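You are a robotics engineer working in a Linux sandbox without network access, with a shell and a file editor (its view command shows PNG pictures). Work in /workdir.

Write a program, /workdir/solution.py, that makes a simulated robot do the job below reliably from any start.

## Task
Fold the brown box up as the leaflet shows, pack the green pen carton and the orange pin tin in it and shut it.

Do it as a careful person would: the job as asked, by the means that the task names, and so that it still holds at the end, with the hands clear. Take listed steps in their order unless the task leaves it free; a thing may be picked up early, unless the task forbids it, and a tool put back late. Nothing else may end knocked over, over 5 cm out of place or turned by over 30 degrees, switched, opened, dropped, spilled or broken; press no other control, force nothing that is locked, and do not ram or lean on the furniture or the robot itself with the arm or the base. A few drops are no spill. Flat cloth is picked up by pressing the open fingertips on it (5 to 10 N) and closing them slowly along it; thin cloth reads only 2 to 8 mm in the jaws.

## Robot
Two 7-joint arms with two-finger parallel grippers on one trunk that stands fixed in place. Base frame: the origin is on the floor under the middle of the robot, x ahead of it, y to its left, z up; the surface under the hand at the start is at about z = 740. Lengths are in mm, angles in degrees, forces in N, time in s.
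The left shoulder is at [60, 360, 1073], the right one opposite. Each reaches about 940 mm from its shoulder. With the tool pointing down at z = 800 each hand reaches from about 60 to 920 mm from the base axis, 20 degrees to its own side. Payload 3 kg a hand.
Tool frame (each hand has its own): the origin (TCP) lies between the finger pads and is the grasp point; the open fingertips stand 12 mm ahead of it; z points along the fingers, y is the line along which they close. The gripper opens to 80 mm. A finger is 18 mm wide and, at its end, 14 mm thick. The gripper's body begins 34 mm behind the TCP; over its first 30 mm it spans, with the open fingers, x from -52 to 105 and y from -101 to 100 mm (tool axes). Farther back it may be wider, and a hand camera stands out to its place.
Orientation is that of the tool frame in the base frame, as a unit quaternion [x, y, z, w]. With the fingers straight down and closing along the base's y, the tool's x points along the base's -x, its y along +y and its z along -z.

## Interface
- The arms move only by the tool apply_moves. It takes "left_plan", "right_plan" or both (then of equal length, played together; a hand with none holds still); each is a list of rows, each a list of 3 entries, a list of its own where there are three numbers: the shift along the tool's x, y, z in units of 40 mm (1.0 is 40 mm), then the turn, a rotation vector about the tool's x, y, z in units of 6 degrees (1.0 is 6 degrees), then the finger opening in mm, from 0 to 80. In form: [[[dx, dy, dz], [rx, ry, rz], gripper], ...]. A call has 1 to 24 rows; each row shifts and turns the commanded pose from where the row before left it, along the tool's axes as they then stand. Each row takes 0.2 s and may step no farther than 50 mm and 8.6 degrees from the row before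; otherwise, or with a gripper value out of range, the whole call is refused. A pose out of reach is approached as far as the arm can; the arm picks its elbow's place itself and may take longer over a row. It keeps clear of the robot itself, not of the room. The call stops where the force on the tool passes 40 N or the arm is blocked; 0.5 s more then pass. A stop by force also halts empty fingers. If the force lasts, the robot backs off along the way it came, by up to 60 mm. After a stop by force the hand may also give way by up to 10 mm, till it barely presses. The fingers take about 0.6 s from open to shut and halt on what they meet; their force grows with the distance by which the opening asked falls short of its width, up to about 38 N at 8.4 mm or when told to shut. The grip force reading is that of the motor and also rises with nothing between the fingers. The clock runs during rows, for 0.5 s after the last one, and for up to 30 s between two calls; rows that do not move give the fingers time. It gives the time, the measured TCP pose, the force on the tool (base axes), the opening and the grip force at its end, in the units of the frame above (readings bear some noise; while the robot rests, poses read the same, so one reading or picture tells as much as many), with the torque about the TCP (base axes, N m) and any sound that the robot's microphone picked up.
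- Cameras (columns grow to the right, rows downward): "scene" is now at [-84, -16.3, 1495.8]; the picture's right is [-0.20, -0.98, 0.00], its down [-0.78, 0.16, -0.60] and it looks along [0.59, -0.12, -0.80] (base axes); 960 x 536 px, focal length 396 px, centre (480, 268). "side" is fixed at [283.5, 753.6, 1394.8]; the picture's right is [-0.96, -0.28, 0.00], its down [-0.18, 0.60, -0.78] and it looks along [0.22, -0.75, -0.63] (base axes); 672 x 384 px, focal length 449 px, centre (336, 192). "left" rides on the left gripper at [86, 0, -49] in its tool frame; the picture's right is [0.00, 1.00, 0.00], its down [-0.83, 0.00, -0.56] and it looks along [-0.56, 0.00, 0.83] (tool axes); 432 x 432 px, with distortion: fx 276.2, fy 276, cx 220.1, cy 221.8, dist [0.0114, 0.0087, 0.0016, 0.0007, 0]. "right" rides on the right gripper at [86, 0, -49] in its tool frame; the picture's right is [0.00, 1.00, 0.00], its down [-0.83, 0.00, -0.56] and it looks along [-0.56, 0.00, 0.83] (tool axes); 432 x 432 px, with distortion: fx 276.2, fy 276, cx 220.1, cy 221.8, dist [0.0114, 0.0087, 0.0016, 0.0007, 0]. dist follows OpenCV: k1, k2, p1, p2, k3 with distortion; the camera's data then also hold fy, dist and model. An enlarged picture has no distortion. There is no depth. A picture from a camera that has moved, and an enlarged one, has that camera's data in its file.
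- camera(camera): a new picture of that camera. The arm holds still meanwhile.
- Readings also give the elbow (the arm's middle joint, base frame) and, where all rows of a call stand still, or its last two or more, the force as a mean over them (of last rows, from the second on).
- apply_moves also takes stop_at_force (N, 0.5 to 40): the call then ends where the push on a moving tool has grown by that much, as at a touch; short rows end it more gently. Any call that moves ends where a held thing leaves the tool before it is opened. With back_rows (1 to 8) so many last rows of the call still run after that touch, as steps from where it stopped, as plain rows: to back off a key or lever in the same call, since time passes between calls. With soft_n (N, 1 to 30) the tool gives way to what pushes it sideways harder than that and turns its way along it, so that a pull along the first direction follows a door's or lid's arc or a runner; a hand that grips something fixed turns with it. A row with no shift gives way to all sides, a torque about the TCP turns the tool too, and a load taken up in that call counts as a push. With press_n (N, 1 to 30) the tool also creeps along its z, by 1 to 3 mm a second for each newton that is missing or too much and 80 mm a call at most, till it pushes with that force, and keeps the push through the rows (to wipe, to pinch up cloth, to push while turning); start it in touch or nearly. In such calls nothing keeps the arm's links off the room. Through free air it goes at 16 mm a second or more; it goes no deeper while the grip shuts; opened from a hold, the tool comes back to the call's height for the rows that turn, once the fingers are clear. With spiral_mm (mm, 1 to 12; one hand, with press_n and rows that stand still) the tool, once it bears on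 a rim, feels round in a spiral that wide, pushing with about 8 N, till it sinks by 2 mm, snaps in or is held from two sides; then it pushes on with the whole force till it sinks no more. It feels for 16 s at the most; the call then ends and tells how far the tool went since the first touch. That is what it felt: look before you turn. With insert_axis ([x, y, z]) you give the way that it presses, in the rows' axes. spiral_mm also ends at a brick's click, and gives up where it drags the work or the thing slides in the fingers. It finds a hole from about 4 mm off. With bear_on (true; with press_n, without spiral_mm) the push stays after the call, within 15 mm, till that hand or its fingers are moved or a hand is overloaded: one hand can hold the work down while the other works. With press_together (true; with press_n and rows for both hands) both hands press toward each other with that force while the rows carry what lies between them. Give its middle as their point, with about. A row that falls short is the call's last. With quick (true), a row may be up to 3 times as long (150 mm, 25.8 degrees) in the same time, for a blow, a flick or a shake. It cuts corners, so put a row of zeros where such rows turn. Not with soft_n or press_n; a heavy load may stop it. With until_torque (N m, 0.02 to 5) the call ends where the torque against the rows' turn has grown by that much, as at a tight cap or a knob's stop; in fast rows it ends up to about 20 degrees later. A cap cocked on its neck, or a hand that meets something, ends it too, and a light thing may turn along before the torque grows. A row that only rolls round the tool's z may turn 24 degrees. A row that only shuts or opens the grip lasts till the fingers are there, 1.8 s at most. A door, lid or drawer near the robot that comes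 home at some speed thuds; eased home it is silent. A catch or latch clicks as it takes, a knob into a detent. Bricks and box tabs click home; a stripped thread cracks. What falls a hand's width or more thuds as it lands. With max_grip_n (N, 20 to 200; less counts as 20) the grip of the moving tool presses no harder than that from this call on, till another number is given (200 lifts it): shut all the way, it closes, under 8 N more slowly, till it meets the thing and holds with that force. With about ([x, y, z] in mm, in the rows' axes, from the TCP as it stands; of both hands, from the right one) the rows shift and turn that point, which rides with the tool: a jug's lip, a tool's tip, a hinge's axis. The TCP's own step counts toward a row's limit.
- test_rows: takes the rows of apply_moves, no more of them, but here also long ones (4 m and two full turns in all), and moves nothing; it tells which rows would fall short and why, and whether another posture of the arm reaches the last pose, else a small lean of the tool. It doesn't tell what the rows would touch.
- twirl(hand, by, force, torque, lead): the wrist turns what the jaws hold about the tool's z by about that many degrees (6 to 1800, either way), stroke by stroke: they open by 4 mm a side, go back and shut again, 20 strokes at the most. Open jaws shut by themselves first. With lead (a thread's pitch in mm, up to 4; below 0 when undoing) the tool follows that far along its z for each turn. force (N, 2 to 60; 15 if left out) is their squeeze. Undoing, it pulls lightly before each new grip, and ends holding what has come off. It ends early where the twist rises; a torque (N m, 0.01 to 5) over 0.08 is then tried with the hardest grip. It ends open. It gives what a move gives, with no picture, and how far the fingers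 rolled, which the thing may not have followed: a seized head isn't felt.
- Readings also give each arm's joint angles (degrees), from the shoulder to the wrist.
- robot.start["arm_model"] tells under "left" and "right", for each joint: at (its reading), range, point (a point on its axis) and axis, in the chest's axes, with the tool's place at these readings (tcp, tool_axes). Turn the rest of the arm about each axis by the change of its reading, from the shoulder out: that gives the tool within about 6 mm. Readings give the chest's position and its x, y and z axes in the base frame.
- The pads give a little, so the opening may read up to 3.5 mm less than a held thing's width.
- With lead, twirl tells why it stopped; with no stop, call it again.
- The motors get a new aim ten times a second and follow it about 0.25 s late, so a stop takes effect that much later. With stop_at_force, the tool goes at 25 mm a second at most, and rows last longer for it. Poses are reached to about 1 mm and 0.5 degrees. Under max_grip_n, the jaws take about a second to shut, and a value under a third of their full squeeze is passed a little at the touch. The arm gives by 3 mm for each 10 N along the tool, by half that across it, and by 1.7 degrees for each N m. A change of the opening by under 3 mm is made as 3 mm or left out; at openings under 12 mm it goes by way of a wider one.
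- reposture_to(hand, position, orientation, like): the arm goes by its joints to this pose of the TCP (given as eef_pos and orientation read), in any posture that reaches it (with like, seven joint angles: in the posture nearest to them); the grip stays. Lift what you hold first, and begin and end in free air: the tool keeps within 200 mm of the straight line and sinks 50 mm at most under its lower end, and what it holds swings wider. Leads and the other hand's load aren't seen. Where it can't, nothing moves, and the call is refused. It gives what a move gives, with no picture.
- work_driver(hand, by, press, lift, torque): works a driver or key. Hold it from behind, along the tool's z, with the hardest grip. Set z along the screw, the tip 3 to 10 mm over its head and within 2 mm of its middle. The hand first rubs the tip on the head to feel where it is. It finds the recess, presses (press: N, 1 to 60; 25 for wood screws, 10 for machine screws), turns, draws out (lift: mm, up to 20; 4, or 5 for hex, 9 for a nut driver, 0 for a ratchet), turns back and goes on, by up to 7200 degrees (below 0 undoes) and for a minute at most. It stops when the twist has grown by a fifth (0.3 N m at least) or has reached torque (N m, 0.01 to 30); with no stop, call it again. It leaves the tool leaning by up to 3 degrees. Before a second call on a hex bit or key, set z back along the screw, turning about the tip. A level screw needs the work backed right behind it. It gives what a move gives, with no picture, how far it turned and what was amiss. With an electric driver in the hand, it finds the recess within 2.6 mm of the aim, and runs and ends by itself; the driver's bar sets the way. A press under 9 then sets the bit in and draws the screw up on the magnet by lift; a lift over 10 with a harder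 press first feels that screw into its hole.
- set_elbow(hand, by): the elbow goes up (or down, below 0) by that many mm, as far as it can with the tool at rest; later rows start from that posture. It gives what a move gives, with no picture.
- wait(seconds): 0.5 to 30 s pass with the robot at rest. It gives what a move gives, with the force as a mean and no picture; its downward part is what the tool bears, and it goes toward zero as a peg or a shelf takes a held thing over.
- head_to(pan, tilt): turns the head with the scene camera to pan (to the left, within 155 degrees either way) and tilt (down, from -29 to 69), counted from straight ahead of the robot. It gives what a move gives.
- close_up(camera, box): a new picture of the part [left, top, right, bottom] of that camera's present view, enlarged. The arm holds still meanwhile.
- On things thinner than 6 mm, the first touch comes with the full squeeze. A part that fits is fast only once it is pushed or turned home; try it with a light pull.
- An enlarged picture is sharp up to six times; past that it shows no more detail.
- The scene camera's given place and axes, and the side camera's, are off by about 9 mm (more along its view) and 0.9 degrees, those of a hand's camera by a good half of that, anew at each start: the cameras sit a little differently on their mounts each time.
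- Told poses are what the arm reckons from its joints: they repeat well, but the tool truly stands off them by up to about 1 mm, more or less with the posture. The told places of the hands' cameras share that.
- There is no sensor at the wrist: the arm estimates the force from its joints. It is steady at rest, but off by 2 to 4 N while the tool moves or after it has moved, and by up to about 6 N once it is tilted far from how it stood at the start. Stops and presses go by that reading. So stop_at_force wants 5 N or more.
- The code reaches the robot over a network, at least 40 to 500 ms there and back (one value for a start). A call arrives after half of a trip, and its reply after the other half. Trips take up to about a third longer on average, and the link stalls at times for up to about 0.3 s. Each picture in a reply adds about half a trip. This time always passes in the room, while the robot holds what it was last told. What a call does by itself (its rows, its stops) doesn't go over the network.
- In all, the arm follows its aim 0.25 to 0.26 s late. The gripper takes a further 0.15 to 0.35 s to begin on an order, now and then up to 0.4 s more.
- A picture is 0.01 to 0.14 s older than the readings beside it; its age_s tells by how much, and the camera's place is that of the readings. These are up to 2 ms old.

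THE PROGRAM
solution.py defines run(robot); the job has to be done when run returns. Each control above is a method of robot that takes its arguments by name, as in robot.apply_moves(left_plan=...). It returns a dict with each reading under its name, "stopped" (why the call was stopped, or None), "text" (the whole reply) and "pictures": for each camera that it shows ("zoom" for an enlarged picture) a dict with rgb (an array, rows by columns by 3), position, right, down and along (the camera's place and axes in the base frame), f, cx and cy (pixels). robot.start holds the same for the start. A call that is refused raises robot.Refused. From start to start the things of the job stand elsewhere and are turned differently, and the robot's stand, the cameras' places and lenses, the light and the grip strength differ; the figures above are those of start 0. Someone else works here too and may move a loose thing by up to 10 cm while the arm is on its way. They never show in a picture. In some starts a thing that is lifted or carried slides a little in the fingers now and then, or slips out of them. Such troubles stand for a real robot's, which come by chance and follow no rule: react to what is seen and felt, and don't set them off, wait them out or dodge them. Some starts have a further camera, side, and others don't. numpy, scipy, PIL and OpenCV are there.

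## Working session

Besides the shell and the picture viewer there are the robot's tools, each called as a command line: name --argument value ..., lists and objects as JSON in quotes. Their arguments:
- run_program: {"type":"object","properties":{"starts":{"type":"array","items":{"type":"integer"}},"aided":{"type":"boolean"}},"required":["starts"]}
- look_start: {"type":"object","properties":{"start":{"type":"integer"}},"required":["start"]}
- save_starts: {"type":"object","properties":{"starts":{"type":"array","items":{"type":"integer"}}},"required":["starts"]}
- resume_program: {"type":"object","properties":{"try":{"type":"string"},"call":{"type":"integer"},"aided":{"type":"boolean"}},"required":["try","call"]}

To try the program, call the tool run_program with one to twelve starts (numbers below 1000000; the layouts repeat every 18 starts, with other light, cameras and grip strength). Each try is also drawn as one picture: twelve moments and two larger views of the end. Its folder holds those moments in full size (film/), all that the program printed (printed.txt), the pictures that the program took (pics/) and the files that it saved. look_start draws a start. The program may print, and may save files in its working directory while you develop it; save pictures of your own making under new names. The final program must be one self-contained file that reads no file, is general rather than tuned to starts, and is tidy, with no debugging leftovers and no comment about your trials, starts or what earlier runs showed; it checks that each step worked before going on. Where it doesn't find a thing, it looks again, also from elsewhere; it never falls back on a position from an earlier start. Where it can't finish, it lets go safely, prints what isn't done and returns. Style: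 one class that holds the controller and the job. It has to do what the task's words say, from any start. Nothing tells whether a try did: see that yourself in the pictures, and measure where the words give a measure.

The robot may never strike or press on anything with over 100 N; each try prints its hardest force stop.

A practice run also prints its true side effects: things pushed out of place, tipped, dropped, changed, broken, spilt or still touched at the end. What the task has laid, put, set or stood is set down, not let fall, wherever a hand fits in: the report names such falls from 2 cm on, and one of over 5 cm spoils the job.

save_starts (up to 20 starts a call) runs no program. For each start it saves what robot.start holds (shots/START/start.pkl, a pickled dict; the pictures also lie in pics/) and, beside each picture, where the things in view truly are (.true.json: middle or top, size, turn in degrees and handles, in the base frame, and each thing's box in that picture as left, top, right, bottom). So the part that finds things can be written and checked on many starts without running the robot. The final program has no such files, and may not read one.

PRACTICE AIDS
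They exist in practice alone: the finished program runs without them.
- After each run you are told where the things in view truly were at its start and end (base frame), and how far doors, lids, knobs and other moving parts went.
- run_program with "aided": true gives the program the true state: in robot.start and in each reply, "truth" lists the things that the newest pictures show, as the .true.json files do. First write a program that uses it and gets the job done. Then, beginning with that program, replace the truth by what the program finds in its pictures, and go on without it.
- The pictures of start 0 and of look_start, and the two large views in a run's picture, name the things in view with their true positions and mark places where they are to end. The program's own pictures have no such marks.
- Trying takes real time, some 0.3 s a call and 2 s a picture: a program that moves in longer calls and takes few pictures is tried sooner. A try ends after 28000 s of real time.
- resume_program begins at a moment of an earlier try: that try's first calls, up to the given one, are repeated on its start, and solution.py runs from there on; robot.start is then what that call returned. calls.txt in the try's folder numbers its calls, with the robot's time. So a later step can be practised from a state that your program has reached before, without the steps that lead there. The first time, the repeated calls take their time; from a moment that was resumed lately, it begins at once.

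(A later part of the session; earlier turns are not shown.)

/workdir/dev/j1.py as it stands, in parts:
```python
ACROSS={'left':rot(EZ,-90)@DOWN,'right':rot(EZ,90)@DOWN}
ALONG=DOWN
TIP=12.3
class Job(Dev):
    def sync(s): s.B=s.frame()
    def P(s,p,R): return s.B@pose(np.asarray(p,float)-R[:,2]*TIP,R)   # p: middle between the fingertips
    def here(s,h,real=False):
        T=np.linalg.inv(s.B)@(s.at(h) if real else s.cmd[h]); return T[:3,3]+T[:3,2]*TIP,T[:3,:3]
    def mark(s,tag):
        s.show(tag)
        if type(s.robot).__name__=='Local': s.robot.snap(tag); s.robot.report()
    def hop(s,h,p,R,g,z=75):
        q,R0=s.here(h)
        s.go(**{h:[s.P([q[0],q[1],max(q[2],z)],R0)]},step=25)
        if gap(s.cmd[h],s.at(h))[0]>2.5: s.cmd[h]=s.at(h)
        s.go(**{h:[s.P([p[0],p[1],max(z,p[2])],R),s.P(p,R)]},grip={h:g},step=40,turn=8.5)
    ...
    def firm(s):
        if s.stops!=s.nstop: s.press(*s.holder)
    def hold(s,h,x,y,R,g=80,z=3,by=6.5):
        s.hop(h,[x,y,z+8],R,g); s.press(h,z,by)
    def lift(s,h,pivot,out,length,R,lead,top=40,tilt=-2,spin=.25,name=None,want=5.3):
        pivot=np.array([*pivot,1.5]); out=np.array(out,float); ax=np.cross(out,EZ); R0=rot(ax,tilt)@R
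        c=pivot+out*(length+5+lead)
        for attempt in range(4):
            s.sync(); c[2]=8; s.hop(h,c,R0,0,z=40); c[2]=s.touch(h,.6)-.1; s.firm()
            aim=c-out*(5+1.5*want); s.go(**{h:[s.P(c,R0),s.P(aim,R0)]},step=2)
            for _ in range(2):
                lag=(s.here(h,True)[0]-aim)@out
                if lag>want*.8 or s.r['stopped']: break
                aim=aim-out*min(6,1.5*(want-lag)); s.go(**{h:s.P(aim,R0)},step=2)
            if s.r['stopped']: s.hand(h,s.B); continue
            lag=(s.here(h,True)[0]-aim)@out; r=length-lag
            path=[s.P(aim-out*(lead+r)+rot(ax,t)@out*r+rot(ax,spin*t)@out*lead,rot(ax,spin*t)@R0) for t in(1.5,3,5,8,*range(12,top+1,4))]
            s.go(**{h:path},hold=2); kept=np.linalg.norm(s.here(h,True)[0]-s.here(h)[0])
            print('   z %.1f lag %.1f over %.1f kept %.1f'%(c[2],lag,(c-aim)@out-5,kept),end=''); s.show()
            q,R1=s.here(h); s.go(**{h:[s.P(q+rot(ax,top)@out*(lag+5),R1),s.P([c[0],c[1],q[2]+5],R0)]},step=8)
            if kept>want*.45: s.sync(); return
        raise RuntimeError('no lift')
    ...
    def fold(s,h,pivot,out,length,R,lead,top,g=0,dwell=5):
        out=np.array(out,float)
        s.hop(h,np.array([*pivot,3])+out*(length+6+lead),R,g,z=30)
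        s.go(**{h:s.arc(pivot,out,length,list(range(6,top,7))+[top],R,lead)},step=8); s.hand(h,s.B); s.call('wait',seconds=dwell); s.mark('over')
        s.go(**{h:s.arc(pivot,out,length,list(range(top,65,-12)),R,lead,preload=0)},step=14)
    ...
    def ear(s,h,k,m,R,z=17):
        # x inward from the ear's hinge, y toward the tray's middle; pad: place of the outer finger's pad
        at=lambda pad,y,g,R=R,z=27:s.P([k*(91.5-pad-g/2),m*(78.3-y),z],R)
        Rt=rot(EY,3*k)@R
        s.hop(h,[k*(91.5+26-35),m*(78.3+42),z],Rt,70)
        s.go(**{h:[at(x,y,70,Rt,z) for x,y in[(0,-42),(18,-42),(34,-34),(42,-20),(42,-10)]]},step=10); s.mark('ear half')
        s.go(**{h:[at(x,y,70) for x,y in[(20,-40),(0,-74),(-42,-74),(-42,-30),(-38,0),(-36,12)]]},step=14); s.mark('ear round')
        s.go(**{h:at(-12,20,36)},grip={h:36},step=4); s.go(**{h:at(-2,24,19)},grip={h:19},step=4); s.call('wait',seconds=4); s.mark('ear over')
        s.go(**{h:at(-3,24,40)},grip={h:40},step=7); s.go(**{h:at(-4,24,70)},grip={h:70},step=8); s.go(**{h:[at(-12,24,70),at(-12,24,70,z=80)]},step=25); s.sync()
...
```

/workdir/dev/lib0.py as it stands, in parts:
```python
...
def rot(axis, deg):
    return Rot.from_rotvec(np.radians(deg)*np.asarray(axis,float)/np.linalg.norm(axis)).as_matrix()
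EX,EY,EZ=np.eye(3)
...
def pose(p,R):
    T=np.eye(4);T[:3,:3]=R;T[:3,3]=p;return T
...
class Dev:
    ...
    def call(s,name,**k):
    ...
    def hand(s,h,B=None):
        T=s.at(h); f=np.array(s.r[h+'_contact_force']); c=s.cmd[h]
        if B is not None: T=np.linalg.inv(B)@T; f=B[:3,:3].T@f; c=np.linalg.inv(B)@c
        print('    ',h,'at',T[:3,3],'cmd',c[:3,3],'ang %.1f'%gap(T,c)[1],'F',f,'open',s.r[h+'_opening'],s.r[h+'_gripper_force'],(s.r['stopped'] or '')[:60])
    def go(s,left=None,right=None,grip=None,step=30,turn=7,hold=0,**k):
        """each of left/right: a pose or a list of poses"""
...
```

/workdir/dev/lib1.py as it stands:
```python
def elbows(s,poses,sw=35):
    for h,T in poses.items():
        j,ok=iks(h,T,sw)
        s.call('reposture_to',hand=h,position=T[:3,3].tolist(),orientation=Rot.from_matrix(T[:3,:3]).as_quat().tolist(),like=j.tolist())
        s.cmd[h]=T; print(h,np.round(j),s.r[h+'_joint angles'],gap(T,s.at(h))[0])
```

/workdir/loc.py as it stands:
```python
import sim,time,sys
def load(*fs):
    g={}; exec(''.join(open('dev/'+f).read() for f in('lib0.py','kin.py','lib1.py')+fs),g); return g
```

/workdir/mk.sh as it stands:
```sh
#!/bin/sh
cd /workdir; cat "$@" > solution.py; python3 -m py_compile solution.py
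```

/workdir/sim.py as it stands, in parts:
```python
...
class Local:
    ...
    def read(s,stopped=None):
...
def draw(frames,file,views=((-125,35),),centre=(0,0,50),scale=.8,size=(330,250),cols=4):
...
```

View /workdir/start0/pics/000_scene.png

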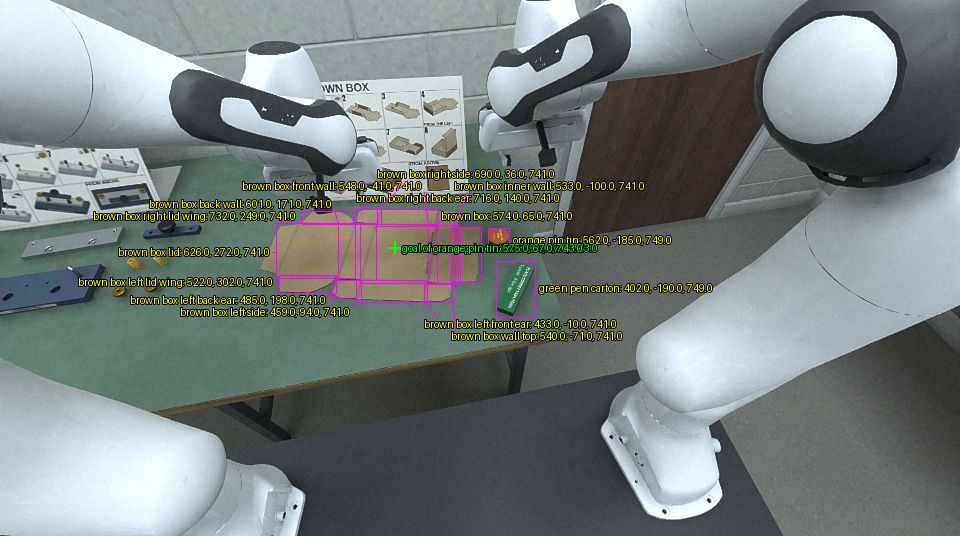

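```bash
cd /workdir; cat > dev/j3.py <<'EOF'
U=lambda a:np.array([0,np.cos(np.radians(a)),np.sin(np.radians(a))])
class Job(Job):
    def hold_wall(s): s.hold('right',0,-79,ACROSS['right'],z=58.3)
    def up(s,h,z=90):
        q,R=s.here(h); s.go(**{h:s.P([q[0],q[1],max(z,q[2])],R)},step=25)
    def drag(s,x,y,yaw=0):
        s.hop('right',[0,-78,30],ALONG,40,z=90); s.go(grip={'right':0},hold=4)
        s.B=pose([x,y,740],rot(EZ,yaw)); s.go(right=s.P([0,-78,30],ALONG),step=15,turn=3); s.go(grip={'right':40},hold=3); s.up('right'); s.sync(); s.mark('dragged')
    def back_ears(s):
        s.hop('left',[0,200,90],ACROSS['left'],70); s.hold_wall()
        for k in(-1,1): s.ear('left',k,1,ACROSS['left']); s.mark('ear')
    def flap(s,top=170):
        s.hop('left',[0,350,90],ALONG,0); s.hold('right',0,152,ACROSS['right'],g=66)
        s.lift('left',[0,289.7],EY,45.8,ALONG,14.5)
        s.hop('left',[0,350,40],ACROSS['left'],50,z=40)
        s.fold('left',[0,289.7],EY,45.8,ACROSS['left'],8.75,top,g=50); s.up('left'); s.mark('flap')
    def wings(s,top=165):
        R=ACROSS['left']
        for k in(-1,1):
            s.hop('left',[k*160,240,85],R,0); s.firm()
            s.lift('left',[k*87,236],k*EX,47.5,R,14.5)
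            s.fold('left',[k*87,240],k*EX,47.5,R,14.5,top); s.up('left'); s.mark('wing')
    def lid_at(s,a,d=20,pre=0):
        R=ACROSS['left']
        if a<=90: e=np.array([0,81.5,1.5])+(208.2-pre)*U(a)+1.5*U(a-90)-d*EZ
        else: e=np.array([0,81.5,56.6])+(153.1-d)*U(a)+1.5*U(a-90)
        e[2]=max(e[2],3); return s.P(e+8.75*EY,R)
    def back_wall(s):
        s.hop('left',[0,289.7,90],ALONG,60); s.hold_wall()
        def at(a): return s.P(np.array([0,81.5,1.5])+208.2*U(a)+24*U(97+a),rot(EX,a+7)@ALONG)
        s.go(left=at(0),step=12); s.go(grip={'left':0},hold=4); s.hand('left',s.B)
        s.go(left=[at(a) for a in range(0,25,4)],step=10); s.call('wait',seconds=2); s.mark('bw lifted')
        s.go(left=[at(a) for a in(20,16,12)],step=10); s.go(grip={'left':50},hold=3)
        q,R=s.here('left'); s.go(left=s.P(q-R[:,2]*50,R)); s.mark('let go')
        s.hop('left',[0,310,15],ACROSS['left'],50,z=110)
        s.go(left=[s.lid_at(a,pre=2) for a in range(10,106,5)],step=20); s.call('wait',seconds=3); s.mark('bw up')
        s.go(left=[s.lid_at(a) for a in range(100,44,-5)],step=20); s.mark('bw rest')
    def shut(s):
        s.go(left=[s.lid_at(a) for a in range(50,119,4)],step=14); s.mark('118')
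        q,R=s.here('right'); s.go(right=[s.P(q+[0,0,10],R),s.P(q+[0,-100,30],R)],step=10); s.mark('holder off')
        for w in(range(120,141,4),range(142,161,3),range(162,171,2),range(172,183,2)):
            s.go(left=[s.lid_at(a) for a in w],step=8); s.mark('lid %d'%w[-1]); s.hand('left',s.B)
        s.call('wait',seconds=3)
        s.go(left=[s.lid_at(a) for a in range(180,119,-4)],step=8); s.mark('released'); s.call('wait',seconds=3); s.mark('end')
EOF
cat > t7.py <<'EOF'
from loc import *
import sys,io,contextlib,numpy as np,pickle
g=load('j1.py','j2.py','j3.py')
A={'left side':89,'right side':89,'left front ear':90,'right front ear':90,'front wall':90,'wall top':89,'inner wall':91}
r=sim.Local(375,118,0,angles=A); s=g['Job'](r); s.mute=tuple(A); s.sync(); g['elbows'](s,dict(left=s.P([45,250,150],g['ALONG']),right=s.P([0,-200,150],g['ALONG'])))
s.drag(460,0); s.back_ears(); s.flap(); s.wings(); s.back_wall(); s.shut()
sim.draw(r.frames[-16:],'m1.png',views=((-160,25),),centre=(0,100,80),scale=.7,size=(330,230),cols=4)
EOF
time python3 t7.py
```

```text
left [-116.   36.  106.  159.  -53.   46.   36.] [-115.8, 36.2, 105.6, 159.1, -52.6, 45.8, 35.6] 0.0
right [-57.  35.  93. 148. -52.  47.  78.] [-56.5, 34.8, 92.9, 148.5, -51.5, 46.8, 77.8] 0.0
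#8 t=16.1 dragged 460,0 0 0 
#17 t=33.0 ear half 461,0 0 0 LBE=90
      touches {'left back ear x left/shankm': 6.9}  clear 58 blk blk
#18 t=37.1 ear round 458,-1 1 0 LBE=117
      touches {'left back ear x left/shankm': 2.1, 'left back ear x left/shankp': 5.6}  clear 59 h2 blk
#21 t=43.5 ear over 458,-1 1 0 LBE=151
#24 t=47.2 ear 458,-1 1 0 LBE=84
#27 t=52.9 ear half 458,-1 1 0 LBE=89 RBE=90
      touches {'left/shankp x right back ear': 7.0, 'left back ear x left/shankm': 0.5}  clear 44 blk blk
#28 t=57.0 ear round 461,-3 0 0 LBE=85 RBE=116
      touches {'left back ear x left/shankm': 0.1, 'left/shankp x right back ear': 2.2, 'left/shankm x right back ear': 5.2}  clear 58 h2 blk
#31 t=63.4 ear over 460,-3 0 0 LBE=85 RBE=150
#34 t=67.1 ear 460,-3 0 0 LBE=85 RBE=84
   z 0.4 lag 5.3 over 7.9 kept 0.1#45 t=88.2  460,-6 0 0 LBE=85 LF=8 RBE=84
   z 0.4 lag 5.0 over 7.9 kept 2.4#51 t=100.0  460,-7 0 0 LBE=85 LF=47 RBE=84
     left at [  0.  265.8  23.8] cmd [  0.  265.4  21.1] ang 0.1 F [0.  0.9 7. ] open 50.0 0.0 
#59 t=119.3 over 460,-7 0 0 LBE=85 LF=166 RBE=84
      touches {}  clear -3 blk blk
#61 t=123.1 flap 460,-7 0 0 LBE=85 LF=95 RBE=84
      touches {}  clear -3 blk blk
   z 0.4 lag 4.6 over 7.9 kept 0.0#68 t=136.2  460,-6 -1 0 LBE=85 LLW=7 LF=95 RBE=84
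   z 0.4 lag 4.5 over 7.9 kept 2.1#74 t=148.0  459,-6 -2 0 LBE=85 LLW=46 LF=95 RBE=84
   z 0.4 lag 4.3 over 10.6 kept 3.4#81 t=160.9  458,-6 -3 0 LBE=85 LLW=51 LF=95 RBE=84
     left at [-68.2 240.1  26.4] cmd [-67.6 240.   24.4] ang 0.1 F [-1.5  0.1  5. ] open -0.0 -0.2 
#87 t=176.0 over 457,-6 -3 0 LBE=85 LLW=162 LF=95 RBE=84
      touches {'left lid wing x left/shankp': 2.8, 'left/body x right/blk': 5.7} {'left joint 4 at limit'} clear -0 h2 blk
#89 t=179.8 wing 457,-6 -3 0 LBE=85 LLW=93 LF=95 RBE=84
      touches {}  clear -0 h2 blk
  !#91 stopped: force
  STOP#91 stopped: force [[0.0, -0.0, -0.0], [-1.0, 0.0, 1.0]]
   z 0.4 lag 3.3 over 14.5 kept 3.7#100 t=197.8  472,-16 3 0 LBE=84 LLW=93 LF=95 RBE=84 RLW=6
  !#104 stopped: force
  STOP#104 stopped: force [[2.0, 1.0, -1.0], [-2.0, -0.0, 2.0]]
     left at [105.8 241.9  43.2] cmd [105.8 241.9  43.2] ang 0.0 F [ 1.8  0.6 -1. ] open -0.1 -0.2 stopped: force
#105 t=210.6 over 477,-28 12 0 LBE=84 LLW=93 L=2 LF=95 RBE=84 RLW=37
      touches {'left/blk x right/wrist': 63.2, 'left/blk x right/body': 11.9, 'left/body x right/blk': 36.1}  clear -15 blk l7
  !#106 stopped: force
  STOP#106 stopped: force [[2.0, 1.0, -0.0], [-1.0, -0.0, 1.0]]
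#107 t=213.0 wing 470,-32 15 0 LBE=84 LLW=93 LF=95 RBE=84 RLW=20
      touches {'left/body x right/blk': 18.0}  clear -2 h2 blk
  !#110 stopped: force
  STOP#110 stopped: force [[0.0, 0.0, 0.0], [-0.0, -0.0, -0.0]]
     left at [  1.  280.6  37.7] cmd [  0.  285.3  37.5] ang 1.1 F [  2.5 -11.9   0.4] open 5.3 23.9 
#117 t=232.8 bw lifted 469,-28 15 6 BW=8 LBE=84 LLW=92 L=8 LF=99 RBE=84 RLW=20
      touches {'left/body x right/wrist': 38.7, 'left/body x right/blk': 43.1}  clear -18 h1 blk
#120 t=237.3 let go 470,-27 14 3 BW=-2 LBE=84 LLW=92 L=-2 LF=95 RBE=84 RLW=20
#124 t=249.4 bw up 469,-29 15 0 LBE=84 LLW=92 LF=95 RBE=84 RLW=20
#125 t=252.5 bw rest 469,-29 15 0 LBE=84 LLW=92 LF=95 RBE=84 RLW=20
#127 t=259.7 118 469,-29 15 0 LBE=84 LLW=92 LF=95 RBE=84 RLW=20
      touches {}  clear 8 blk m7
#128 t=262.8 holder off 469,-29 15 0 LBE=84 LLW=92 LF=95 RBE=84 RLW=20
      touches {}  clear 8 blk m7
#129 t=265.7 lid 140 469,-29 15 0 LBE=84 LLW=92 LF=95 RBE=84 RLW=20
     left at [  0.  -10.7 155.6] cmd [  0.  -10.7 155.6] ang 0.0 F [0. 0. 0.] open 50.0 0.0 
#130 t=267.8 lid 160 469,-29 15 0 LBE=84 LLW=92 LF=95 RBE=84 RLW=20
     left at [  0.  -34.3 115.8] cmd [  0.  -34.3 115.8] ang 0.0 F [0. 0. 0.] open 50.0 0.0 
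#131 t=269.5 lid 170 469,-29 15 0 LBE=84 LLW=92 LF=95 RBE=84 RLW=20
     left at [ -0.  -40.6  93.5] cmd [  0.  -40.6  93.5] ang 0.0 F [0. 0. 0.] open 50.0 0.0 
#132 t=271.4 lid 182 469,-29 15 0 LBE=84 LLW=92 LF=95 RBE=84 RLW=20
     left at [ -0.  -42.9  65.7] cmd [  0.  -42.8  65.8] ang 0.0 F [0. 0. 0.] open 50.0 0.0 
#135 t=282.0 released 469,-29 15 0 LBE=84 LLW=92 LF=95 RBE=84 RLW=20
#136 t=285.0 end 469,-29 15 0 LBE=84 LLW=92 LF=95 RBE=84 RLW=20
real	1m6.209s
user	1m6.219s
sys	0m0.076s
```

```bash
cd /workdir; python3 - <<'EOF'
t=open('dev/j3.py').read()
t=t.replace("s.hold('right',0,152,ACROSS['right'],g=66)","s.hold('right',0,156,rot(EX,14)@ACROSS['right'],g=70,z=5.1)")
t=t.replace("s.lift('left',[k*87,236],k*EX,47.5,R,14.5)","s.lift('left',[k*87,232],k*EX,47.5,R,14.5)")
open('dev/j3.py','w').write(t)
EOF
time python3 t7.py
```

```text
left [-116.   36.  106.  159.  -53.   46.   36.] [-115.8, 36.2, 105.6, 159.1, -52.6, 45.8, 35.6] 0.0
right [-57.  35.  93. 148. -52.  47.  78.] [-56.5, 34.8, 92.9, 148.5, -51.5, 46.8, 77.8] 0.0
#8 t=16.1 dragged 460,0 0 0 
#17 t=33.0 ear half 461,0 0 0 LBE=90
      touches {'left back ear x left/shankm': 6.9}  clear 58 blk blk
#18 t=37.1 ear round 458,-1 1 0 LBE=117
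      touches {'left back ear x left/shankm': 2.1, 'left back ear x left/shankp': 5.6}  clear 59 h2 blk
#21 t=43.5 ear over 458,-1 1 0 LBE=151
#24 t=47.2 ear 458,-1 1 0 LBE=84
#27 t=52.9 ear half 458,-1 1 0 LBE=89 RBE=90
      touches {'left/shankp x right back ear': 7.0, 'left back ear x left/shankm': 0.5}  clear 44 blk blk
#28 t=57.0 ear round 461,-3 0 0 LBE=85 RBE=116
      touches {'left back ear x left/shankm': 0.1, 'left/shankp x right back ear': 2.2, 'left/shankm x right back ear': 5.2}  clear 58 h2 blk
#31 t=63.4 ear over 460,-3 0 0 LBE=85 RBE=150
#34 t=67.1 ear 460,-3 0 0 LBE=85 RBE=84
   z 0.4 lag 5.2 over 7.9 kept 0.0#45 t=88.2  460,-6 0 0 LBE=85 LF=8 RBE=84
   z 0.4 lag 5.0 over 7.9 kept 2.4#51 t=100.0  460,-8 0 0 LBE=85 LF=47 RBE=84
   z 0.4 lag 4.7 over 10.5 kept 1.7#58 t=112.9  460,-9 0 0 LBE=85 L=2 LF=54 RBE=84
   z 0.4 lag 4.9 over 11.6 kept 1.5#65 t=125.8  460,-11 0 0 LBE=85 L=2 LF=56 RBE=84Traceback (most recent call last):
  File "/workdir/t7.py", line 6, in <module>
    s.drag(460,0); s.back_ears(); s.flap(); s.wings(); s.back_wall(); s.shut()
                                  ~~~~~~^^
  File "<string>", line 309, in flap
  File "<string>", line 209, in lift
RuntimeError: no lift

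real	0m38.428s
user	0m38.486s
sys	0m0.077s
```

```bash
cd /workdir; python3 - <<'EOF'
t=open('dev/j1.py').read()
t=t.replace("if kept>want*.45: s.sync(); return","if (s.T[name]['now']>12 if name else kept>want*.45): s.sync(); return")
open('dev/j1.py','w').write(t)
t=open('dev/j3.py').read()
t=t.replace("45.8,ALONG,14.5)","45.8,ALONG,14.5,name='lid flap')").replace("47.5,R,14.5)","47.5,R,14.5,name='left lid wing' if k<0 else 'right lid wing')")
open('dev/j3.py','w').write(t)
EOF
time python3 t7.py | tail -42
```

```text
#34 t=67.1 ear 460,-3 0 0 LBE=85 RBE=84
   z 0.4 lag 5.2 over 7.9 kept 0.0#45 t=88.2  460,-6 0 0 LBE=85 LF=8 RBE=84
   z 0.4 lag 5.0 over 7.9 kept 2.4#51 t=100.0  460,-8 0 0 LBE=85 LF=47 RBE=84
     left at [  0.  265.6  23.9] cmd [  0.  265.4  21.1] ang 0.1 F [0.  0.5 7.2] open 50.0 0.0 
#59 t=119.3 over 460,-8 0 0 LBE=85 LF=165 RBE=84
      touches {}  clear 10 blk blk
#61 t=123.1 flap 460,-8 0 0 LBE=85 LF=95 RBE=84
      touches {}  clear 10 blk blk
   z 0.4 lag 4.5 over 7.9 kept 0.1#68 t=136.2  460,-8 -1 0 LBE=85 LLW=7 LF=95 RBE=84
   z 0.4 lag 4.5 over 9.7 kept 2.0#75 t=148.9  459,-9 -2 0 LBE=85 LLW=46 LF=95 RBE=84
     left at [-69.6 240.   29.5] cmd [-67.6 240.   24.4] ang 0.3 F [-5.3  0.2 13.2] open -0.2 -0.8 
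#81 t=164.0 over 458,-8 -3 0 LBE=84 LLW=158 LF=95 RBE=84
      touches {} {'left joint 4 at limit'} clear 15 h2 blk
#83 t=167.8 wing 457,-8 -3 0 LBE=84 LLW=90 LF=95 RBE=84
      touches {}  clear 15 h2 blk
   z 0.4 lag 4.5 over 9.8 kept 0.1#91 t=182.2  457,-8 -2 0 LBE=84 LLW=90 LF=95 RBE=84 RLW=7
   z 0.4 lag 4.4 over 10.2 kept 1.9#98 t=195.1  458,-9 0 0 LBE=84 LLW=90 LF=95 RBE=84 RLW=46
     left at [ 68.5 240.1  27. ] cmd [ 67.6 240.   24.4] ang 0.1 F [2.2 0.2 6.7] open -0.1 -0.3 
#104 t=210.2 over 458,-9 0 0 LBE=84 LLW=90 LF=94 RBE=84 RLW=161
      touches {}  clear 14 blk h2
#106 t=214.0 wing 459,-9 0 0 LBE=84 LLW=90 LF=94 RBE=84 RLW=93
      touches {}  clear 14 blk h2
     left at [  0.  285.4  37.5] cmd [  0.  285.3  37.5] ang 0.0 F [ 0.   0.3 -0.1] open 2.7 12.1 
#116 t=233.7 bw lifted 459,-18 0 10 BW=3 LBE=84 LLW=90 L=3 LF=104 RBE=84 RLW=93
      touches {'left/body x right/blk': 23.2}  clear -13 h1 blk
#119 t=238.2 let go 459,-11 0 0 LBE=84 LLW=90 LF=95 RBE=84 RLW=93
#123 t=250.3 bw up 459,-20 0 0 LBE=84 LLW=90 LF=95 RBE=84 RLW=92
#124 t=253.4 bw rest 459,-20 0 0 LBE=84 LLW=90 LF=95 RBE=84 RLW=92
#126 t=260.6 118 459,-20 0 0 LBE=84 LLW=90 LF=95 RBE=84 RLW=92
      touches {}  clear 5 blk m7
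#127 t=263.7 holder off 459,-20 0 0 LBE=84 LLW=90 LF=95 RBE=84 RLW=92
      touches {}  clear 5 blk m7
#128 t=266.6 lid 140 459,-20 0 0 LBE=84 LLW=90 LF=95 RBE=84 RLW=92
     left at [  0.  -10.7 155.6] cmd [  0.  -10.7 155.6] ang 0.0 F [0. 0. 0.] open 50.0 -0.0 
#129 t=268.7 lid 160 459,-20 0 0 LBE=84 LLW=89 LF=95 RBE=84 RLW=92
     left at [  0.  -34.3 115.8] cmd [  0.  -34.3 115.8] ang 0.0 F [0. 0. 0.] open 50.0 -0.0 
#130 t=270.4 lid 170 459,-20 0 0 LBE=84 LLW=89 LF=95 RBE=84 RLW=92
     left at [  0.  -40.6  93.5] cmd [  0.  -40.6  93.5] ang 0.0 F [0. 0. 0.] open 50.0 -0.0 
#131 t=272.3 lid 182 459,-20 0 0 LBE=84 LLW=89 LF=95 RBE=84 RLW=92
     left at [  0.  -42.8  65.8] cmd [  0.  -42.8  65.8] ang 0.0 F [0. 0. 0.] open 50.0 -0.0 
#134 t=282.9 released 459,-20 0 0 LBE=84 LLW=89 LF=95 RBE=84 RLW=92
#135 t=285.9 end 459,-20 0 0 LBE=84 LLW=89 LF=95 RBE=84 RLW=92
real	0m58.450s
user	0m58.562s
sys	0m0.059s
```

```bash
cd /workdir; python3 - <<'EOF'
t=open('dev/j3.py').read()
t=t.replace("s.hop('left',[0,289.7,90],ALONG,60); s.hold_wall()","s.hop('right',[0,-78,20],ALONG,40,z=90); s.go(grip={'right':0},hold=4); s.sync(); s.hop('left',[0,289.7,90],ALONG,60)")
t=t.replace("""    def shut(s):
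""","""        s.go(grip={'right':40},hold=3); s.up('right')
    def shut(s):
        s.hold_wall()
""")
open('dev/j3.py','w').write(t)
EOF
cat > t7.py <<'EOF'
from loc import *
import sys,io,contextlib,numpy as np,pickle
g=load('j1.py','j2.py','j3.py')
A={'left side':89,'right side':89,'left front ear':90,'right front ear':90,'front wall':90,'wall top':89,'inner wall':91}
r=sim.Local(460,0,0,angles={**A,'left back ear':86,'right back ear':86,'lid flap':100,'left lid wing':93,'right lid wing':93}); s=g['Job'](r); s.mute=tuple(A); s.sync(); g['elbows'](s,dict(left=s.P([45,250,150],g['ALONG']),right=s.P([0,-200,150],g['ALONG'])))
s.back_wall(); s.shut()
sim.draw(r.frames[-12:],'m1.png',views=((-170,15),),centre=(0,70,110),scale=.7,size=(330,230),cols=4)
EOF
time python3 t7.py | tail -42
```

```text
left [-74.  35.  85. 142. -50.  48.  49.] [-74.1, 35.0, 85.3, 141.6, -50.4, 47.8, 49.1] 0.0
right [-73.  35.  91. 147. -51.  47.  58.] [-73.3, 34.8, 90.7, 146.6, -51.2, 47.1, 57.9] 0.0
     left at [  0.  285.1  37.5] cmd [  0.  285.3  37.5] ang 0.0 F [ 0.  -0.3  0. ] open 2.7 12.1 
#11 t=21.9 bw lifted 460,1 0 1 BW=13 LBE=84 LLW=91 L=12 LF=95 RBE=84 RLW=91
#14 t=26.4 let go 460,1 0 0 LBE=84 LLW=91 LF=96 RBE=84 RLW=91
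#18 t=38.5 bw up 460,1 0 0 LBE=84 LLW=91 L=6 LF=100 RBE=84 RLW=91
#19 t=41.6 bw rest 460,1 0 0 LBE=84 LLW=91 L=6 LF=100 RBE=84 RLW=91
#27 t=59.2 118 460,0 0 0 LBE=84 LLW=91 L=6 LF=100 RBE=84 RLW=91
      touches {}  clear 8 blk m7
#28 t=62.3 holder off 460,0 0 0 LBE=84 LLW=91 L=6 LF=100 RBE=84 RLW=91
      touches {}  clear 8 blk m7
#29 t=65.2 lid 140 460,0 0 0 LBE=84 LLW=91 L=6 LF=100 RBE=84 RLW=91
     left at [  0.  -10.7 155.6] cmd [  0.  -10.7 155.6] ang 0.0 F [0. 0. 0.] open 50.0 0.0 
#30 t=67.3 lid 160 460,0 0 0 LBE=84 LLW=91 L=6 LF=100 RBE=84 RLW=91
     left at [  0.  -34.3 115.8] cmd [  0.  -34.3 115.8] ang 0.0 F [0. 0. 0.] open 50.0 0.0 
#31 t=69.0 lid 170 460,0 0 0 LBE=84 LLW=91 L=6 LF=100 RBE=84 RLW=91
     left at [  0.  -40.6  93.5] cmd [  0.  -40.6  93.5] ang 0.0 F [0. 0. 0.] open 50.0 0.0 
#32 t=70.9 lid 182 460,0 0 0 LBE=84 LLW=91 L=6 LF=100 RBE=84 RLW=91
     left at [  0.  -42.8  65.8] cmd [  0.  -42.8  65.8] ang 0.0 F [0. 0. 0.] open 50.0 0.0 
#35 t=81.5 released 460,0 0 0 LBE=84 LLW=91 L=6 LF=100 RBE=84 RLW=91
#36 t=84.5 end 460,0 0 0 LBE=84 LLW=91 L=6 LF=100 RBE=84 RLW=91
real	0m11.189s
user	0m11.056s
sys	0m0.133s
```

View /workdir/m1.png

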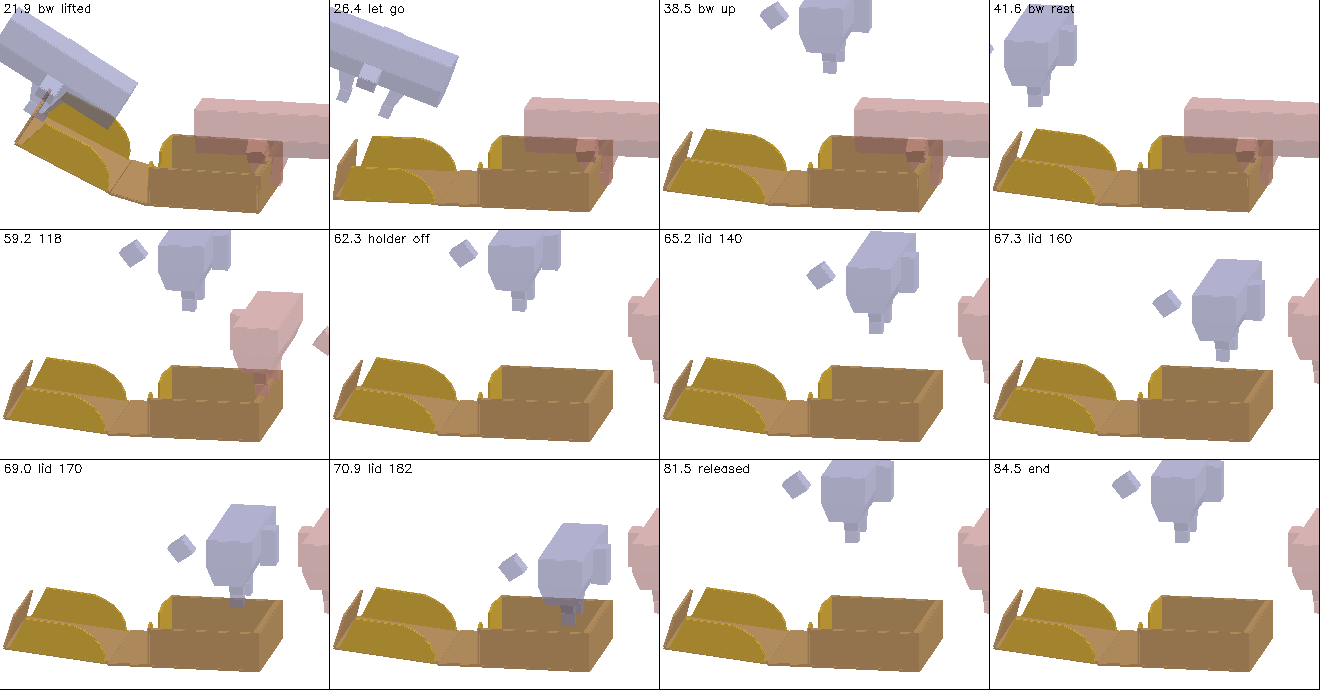

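```bash
cd /workdir; python3 - <<'EOF'
t=open('dev/j3.py').read()
a=t.index("    def back_wall(s):"); b=t.index("    def shut(s):")
t=t[:a]+'''    def back_wall(s):
        s.hop('right',[0,-78,20],ALONG,40,z=90); s.go(grip={'right':0},hold=4); s.sync(); s.hop('left',[0,310,90],ALONG,0); s.nstop=s.stops
        s.lift('left',[0,136.6],EY,154.6,ALONG,14.5,want=4.2,top=44,name='lid'); s.mark('lid lifted')
        s.hop('left',[0,310,12],ACROSS['left'],50,z=90)
        s.go(left=[s.lid_at(a,pre=3) for a in range(10,61,5)],step=20); s.mark('60')
        s.go(left=[s.lid_at(a,pre=3) for a in range(65,114,4)],step=20); s.call('wait',seconds=3); s.mark('bw up')
        s.go(left=[s.lid_at(a) for a in range(110,54,-5)],step=20); s.mark('bw rest')
        s.go(grip={'right':40},hold=3); s.up('right')
'''+t[b:]
t=t.replace("range(50,119,4)","range(58,119,4)")
open('dev/j3.py','w').write(t)
EOF
time python3 t7.py | tail -42
```

```text
left [-74.  35.  85. 142. -50.  48.  49.] [-74.1, 35.0, 85.3, 141.6, -50.4, 47.8, 49.1] 0.0
right [-73.  35.  91. 147. -51.  47.  58.] [-73.3, 34.8, 90.7, 146.6, -51.2, 47.1, 57.9] 0.0
   z 0.4 lag 3.7 over 8.7 kept 2.7#13 t=24.4  460,-3 0 0 LBE=84 LLW=91 L=45 LF=101 RBE=84 RLW=91
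   z 0.4 lag 3.8 over 8.6 kept 2.9#20 t=38.3  460,-3 0 0 LBE=84 LLW=91 L=45 LF=72 RBE=84 RLW=91
#21 t=40.8 lid lifted 460,1 0 0 BW=-2 LBE=84 LLW=91 L=13 LF=84 RBE=84 RLW=91
      touches {'left/shankm x lid flap': 0.6, 'left/body x lid flap': 1.4}  clear 122 h1 h2
#24 t=47.9 60 460,1 0 2 BW=25 LBE=84 LLW=91 L=43 LF=45 RBE=84 RLW=91
      touches {'left/blk x lid flap': 2.9, 'left/body x lid flap': 1.5, 'left/shankp x lid flap': 4.2, 'left/shankm x lid flap': 4.2}  clear 146 blk h2
#26 t=54.2 bw up 460,0 0 1 BW=75 LBE=89 LLW=91 L=42 LF=-14 RBE=89 RLW=91
      touches {'left/blk x lid flap': 3.0, 'left/shankp x lid flap': 0.1, 'left/shankm x lid flap': 0.1}  clear 19 blk m7
#27 t=57.3 bw rest 460,0 0 0 BW=34 LBE=86 LLW=91 L=30 LF=43 RBE=86 RLW=91
      touches {'left/blk x lid flap': 1.7, 'left/body x lid flap': 1.6}  clear 25 blk m7
#34 t=73.2 118 460,-1 0 1 BW=79 LBE=89 LLW=91 L=41 LF=-18 RBE=89 RLW=91
      touches {'left/body x lid flap': 2.0, 'left/blk x lid flap': 2.8}  clear 8 blk m7
#35 t=76.3 holder off 460,-8 0 0 BW=77 LBE=89 LLW=91 L=41 LF=-16 RBE=89 RLW=91
      touches {'left/blk x lid flap': 1.2}  clear 8 blk m7
#36 t=79.2 lid 140 460,-8 0 0 BW=83 LBE=89 LLW=90 L=56 LF=-43 RBE=89 RLW=90
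      touches {'left/blk x lid flap': 1.8}  clear 62 blk blk
     left at [  0.  -11.6 157.6] cmd [  0.  -10.7 155.6] ang 0.0 F [ 0.  -2.3  5.3] open 50.0 -0.0 
#37 t=81.3 lid 160 460,-7 0 0 BW=87 LBE=90 LLW=90 L=72 LF=-17 RBE=90 RLW=90
      touches {'left/blk x lid flap': 1.7}  clear 33 blk blk
     left at [  0.  -34.7 116.6] cmd [  0.  -34.3 115.8] ang 0.0 F [ 0.  -0.9  2. ] open 50.0 0.0 
#38 t=83.0 lid 170 460,-7 0 0 BW=88 LBE=90 LLW=90 L=81 LF=-16 RBE=90 RLW=90
     left at [  0.  -40.9  94.1] cmd [  0.  -40.6  93.5] ang 0.0 F [ 0.  -0.9  1.7] open 50.0 0.0 
#39 t=84.9 lid 182 460,-6 0 0 BW=89 LBE=90 LLW=90 L=91 LF=-30 RBE=90 RLW=90
     left at [  0.  -43.2  70.4] cmd [  0.  -42.8  65.8] ang 0.0 F [ 0.  -1.1 12.1] open 50.0 0.0 
#42 t=95.5 released 460,-12 0 0 BW=74 LBE=89 LLW=90 L=47 LF=-11 RBE=89 RLW=90
      touches {'left/blk x lid flap': 0.4}  clear 24 blk blk
#43 t=98.5 end 460,-12 0 0 BW=74 LBE=89 LLW=90 L=47 LF=-10 RBE=89 RLW=90
      touches {'left/blk x lid flap': 0.5}  clear 999
real	0m18.504s
user	0m18.421s
sys	0m0.090s
```

```bash
cd /workdir; python3 - <<'EOF'
t=open('dev/j3.py').read()
a=t.index("    def lid_at(s"); b=t.index("    def shut(s):")
t=t[:a]+'''    def lid_at(s,a,d=None,pre=0):
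        R=rot(EX,-np.interp(a,[35,85],[25,0]))@ACROSS['left']; d=np.interp(a,[25,60],[11,20]) if d is None else d
        if a<=90: e=np.array([0,81.5,1.5])+(208.2-pre)*U(a)+1.5*U(a-90)+d*R[:,2]
        else: e=np.array([0,81.5,56.6])+(153.1-d)*U(a)+1.5*U(a-90)
        return s.P(e+8.75*R[:,0],R)
    def back_wall(s,top=42):
        s.hop('right',[0,-78,20],ALONG,40,z=90); s.go(grip={'right':0},hold=4); s.sync(); s.hop('left',[0,289.7,90],ALONG,60)
        def at(a): return s.P(np.array([0,81.5,1.5])+207.7*U(a)+20*U(98+a),rot(EX,a+8)@ALONG)
        s.go(left=at(0),step=12); s.go(grip={'left':0},hold=4); s.hand('left',s.B)
        s.go(left=[at(a) for a in range(0,top+1,3)],step=12); s.call('wait',seconds=3); s.mark('bw lifted'); s.hand('left',s.B)
        s.go(left=[at(a) for a in range(top,14,-3)],step=12); s.go(grip={'left':60},hold=3)
        q,R=s.here('left'); s.go(left=s.P(q-R[:,2]*50,R)); s.mark('let go')
        T=np.linalg.inv(s.B)@s.lid_at(5); s.hop('left',T[:3,3]+T[:3,2]*TIP+[0,8,0],T[:3,:3],50,z=130)
        s.go(left=[s.lid_at(a,pre=1.5) for a in range(7,41,3)],step=20); s.mark('40')
        s.go(left=[s.lid_at(a,pre=1.5) for a in range(45,110,4)],step=20); s.call('wait',seconds=3); s.mark('bw up')
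        s.go(left=[s.lid_at(a) for a in range(105,44,-5)],step=20); s.mark('bw rest')
        s.go(grip={'right':40},hold=3); s.up('right')
'''+t[b:]
t=t.replace("range(58,119,4)","range(50,119,4)")
open('dev/j3.py','w').write(t)
EOF
time python3 t7.py | tail -42
```

```text
left [-74.  35.  85. 142. -50.  48.  49.] [-74.1, 35.0, 85.3, 141.6, -50.4, 47.8, 49.1] 0.0
right [-73.  35.  91. 147. -51.  47.  58.] [-73.3, 34.8, 90.7, 146.6, -51.2, 47.1, 57.9] 0.0
     left at [  0.  284.8  33.5] cmd [  0.  284.7  33.5] ang 0.0 F [0.  0.2 0.1] open 2.7 12.1 
#11 t=23.3 bw lifted 460,1 0 1 BW=25 LBE=85 LLW=91 L=20 LF=94 RBE=85 RLW=91
     left at [  0.  211.6 161.2] cmd [  0.  211.1 161.2] ang 0.0 F [ 0.   1.2 -0.2] open 2.7 12.1 
#14 t=28.6 let go 460,1 0 0 BW=4 LBE=85 LLW=91 L=3 LF=97 RBE=85 RLW=91
#17 t=36.5 40 460,-1 0 0 BW=23 LBE=85 LLW=91 L=22 LF=97 RBE=85 RLW=91
#19 t=43.6 bw up 460,0 0 1 BW=67 LBE=89 LLW=91 L=48 LF=97 RBE=89 RLW=91
#20 t=46.9 bw rest 460,1 0 0 BW=29 LBE=86 LLW=91 L=21 LF=97 RBE=86 RLW=91
#28 t=64.5 118 460,0 0 1 BW=74 LBE=91 LLW=90 L=48 LF=97 RBE=91 RLW=90
      touches {}  clear 8 blk m7
#29 t=67.6 holder off 460,-7 0 0 BW=73 LBE=89 LLW=90 L=47 LF=97 RBE=89 RLW=90
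      touches {}  clear 8 blk m7
#30 t=70.5 lid 140 460,-12 0 0 BW=83 LBE=90 LLW=91 L=54 LF=97 RBE=90 RLW=91
     left at [  0.  -10.8 156.4] cmd [  0.  -10.7 155.6] ang 0.0 F [ 0.  -0.2  2.2] open 50.0 0.0 
#31 t=72.6 lid 160 460,-12 0 0 BW=87 LBE=90 LLW=91 L=71 LF=97 RBE=90 RLW=91
     left at [  0.  -34.7 116.6] cmd [  0.  -34.3 115.8] ang 0.0 F [ 0.  -0.9  2.1] open 50.0 0.0 
#32 t=74.3 lid 170 460,-11 0 0 BW=88 LBE=90 LLW=91 L=81 LF=97 RBE=90 RLW=91
     left at [  0.  -40.9  94.2] cmd [  0.  -40.6  93.5] ang 0.0 F [ 0.  -1.   1.8] open 50.0 0.0 
#33 t=76.2 lid 182 460,-10 0 0 BW=89 LBE=90 LLW=91 L=93 LF=97 RBE=90 RLW=91
     left at [  0.  -43.2  66.5] cmd [  0.  -42.8  65.8] ang 0.0 F [ 0.  -1.   1.9] open 50.0 0.0 
#36 t=86.8 released 460,-52 0 0 BW=59 LBE=88 LLW=91 L=50 LF=97 RBE=88 RLW=91
#37 t=89.8 end 460,-52 0 0 BW=59 LBE=88 LLW=91 L=50 LF=97 RBE=88 RLW=91
real	0m14.431s
user	0m14.424s
sys	0m0.116s
```

```bash
cd /workdir; sed -i "s/'left back ear':86,'right back ear':86/'left back ear':93,'right back ear':93/" t7.py; time python3 t7.py | tail -22 | head -12
```

```text
right [-73.  35.  91. 147. -51.  47.  58.] [-73.3, 34.8, 90.7, 146.6, -51.2, 47.1, 57.9] 0.0
     left at [  0.  284.8  33.5] cmd [  0.  284.7  33.5] ang 0.0 F [0.  0.2 0.1] open 2.7 12.1 
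#11 t=23.3 bw lifted 460,0 0 1 BW=27 LBE=91 LLW=91 L=17 LF=95 RBE=91 RLW=91
     left at [  0.  211.6 161.2] cmd [  0.  211.1 161.2] ang 0.0 F [0.  1.4 0. ] open 2.7 12.1 
#14 t=28.6 let go 460,1 0 0 BW=5 LBE=91 LLW=91 L=2 LF=97 RBE=91 RLW=91
#17 t=36.5 40 460,-1 0 0 BW=25 LBE=91 LLW=91 L=19 LF=97 RBE=91 RLW=91
#19 t=43.6 bw up 460,0 0 1 BW=70 LBE=91 LLW=91 L=45 LF=97 RBE=91 RLW=91
#20 t=46.9 bw rest 460,1 0 0 BW=31 LBE=91 LLW=91 L=19 LF=97 RBE=91 RLW=91
#28 t=64.5 118 460,0 0 1 BW=77 LBE=91 LLW=91 L=45 LF=97 RBE=91 RLW=91
      touches {}  clear 8 blk m7
#29 t=67.6 holder off 460,-6 0 0 BW=76 LBE=91 LLW=91 L=45 LF=97 RBE=91 RLW=91
      touches {}  clear 8 blk m7
real	0m14.901s
user	0m15.009s
sys	0m0.088s
```

```bash
cd /workdir; python3 - <<'EOF'
t=open('dev/j3.py').read()
t=t.replace("d=np.interp(a,[25,60],[11,20]) if d is None else d","d=np.interp(a,[5,40],[19,16]) if d is None else d")
t=t.replace("(208.2-pre)*U(a)","(209-pre)*U(a)").replace(",pre=1.5","")
t=t.replace("s.lid_at(5)","s.lid_at(7)")
open('dev/j3.py','w').write(t)
t=open('dev/j1.py').read()
t=t.replace("s.go(**{h:at(-2,24,19)},grip={h:19},step=4)","s.go(**{h:at(-2,24,14)},grip={h:14},step=4)")
open('dev/j1.py','w').write(t)
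EOF
time python3 t7.py | tail -22 | head -12
cat > dev/r7.py <<'EOF'
def run(robot):
    s=Job(robot); s.mute=('left front ear','right front ear','front wall','wall top','inner wall','left side','right side'); s.sync()
    elbows(s,dict(left=s.P([45,250,150],ALONG)))
    s.drag(460,0); s.back_ears(); s.flap(); s.wings(); s.mark('7 done')
EOF
./mk.sh dev/lib0.py dev/kin.py dev/lib1.py dev/j1.py dev/j2.py dev/j3.py dev/r7.py
```

```text
right [-73.  35.  91. 147. -51.  47.  58.] [-73.3, 34.8, 90.7, 146.6, -51.2, 47.1, 57.9] 0.0
     left at [  0.  284.8  33.5] cmd [  0.  284.7  33.5] ang 0.0 F [0.  0.2 0.1] open 2.7 12.1 
#11 t=23.3 bw lifted 460,0 0 1 BW=27 LBE=91 LLW=91 L=17 LF=95 RBE=91 RLW=91
     left at [  0.  211.6 161.2] cmd [  0.  211.1 161.2] ang 0.0 F [0.  1.4 0. ] open 2.7 12.1 
#14 t=28.6 let go 460,1 0 0 BW=5 LBE=91 LLW=91 L=2 LF=97 RBE=91 RLW=91
#17 t=36.5 40 460,-3 0 0 BW=10 LBE=91 LLW=91 L=36 LF=97 RBE=91 RLW=91
#19 t=43.6 bw up 460,1 0 0 BW=5 LBE=91 LLW=91 L=13 LF=98 RBE=91 RLW=91
#20 t=46.9 bw rest 460,1 0 0 BW=5 LBE=91 LLW=91 L=13 LF=98 RBE=91 RLW=91
#28 t=64.5 118 460,0 0 0 BW=5 LBE=91 LLW=91 L=13 LF=98 RBE=91 RLW=91
      touches {}  clear 6 blk m7
#29 t=67.6 holder off 460,0 0 0 BW=5 LBE=91 LLW=91 L=13 LF=98 RBE=91 RLW=91
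      touches {}  clear 6 blk m7
real	0m9.620s
user	0m9.740s
sys	0m0.056s
```

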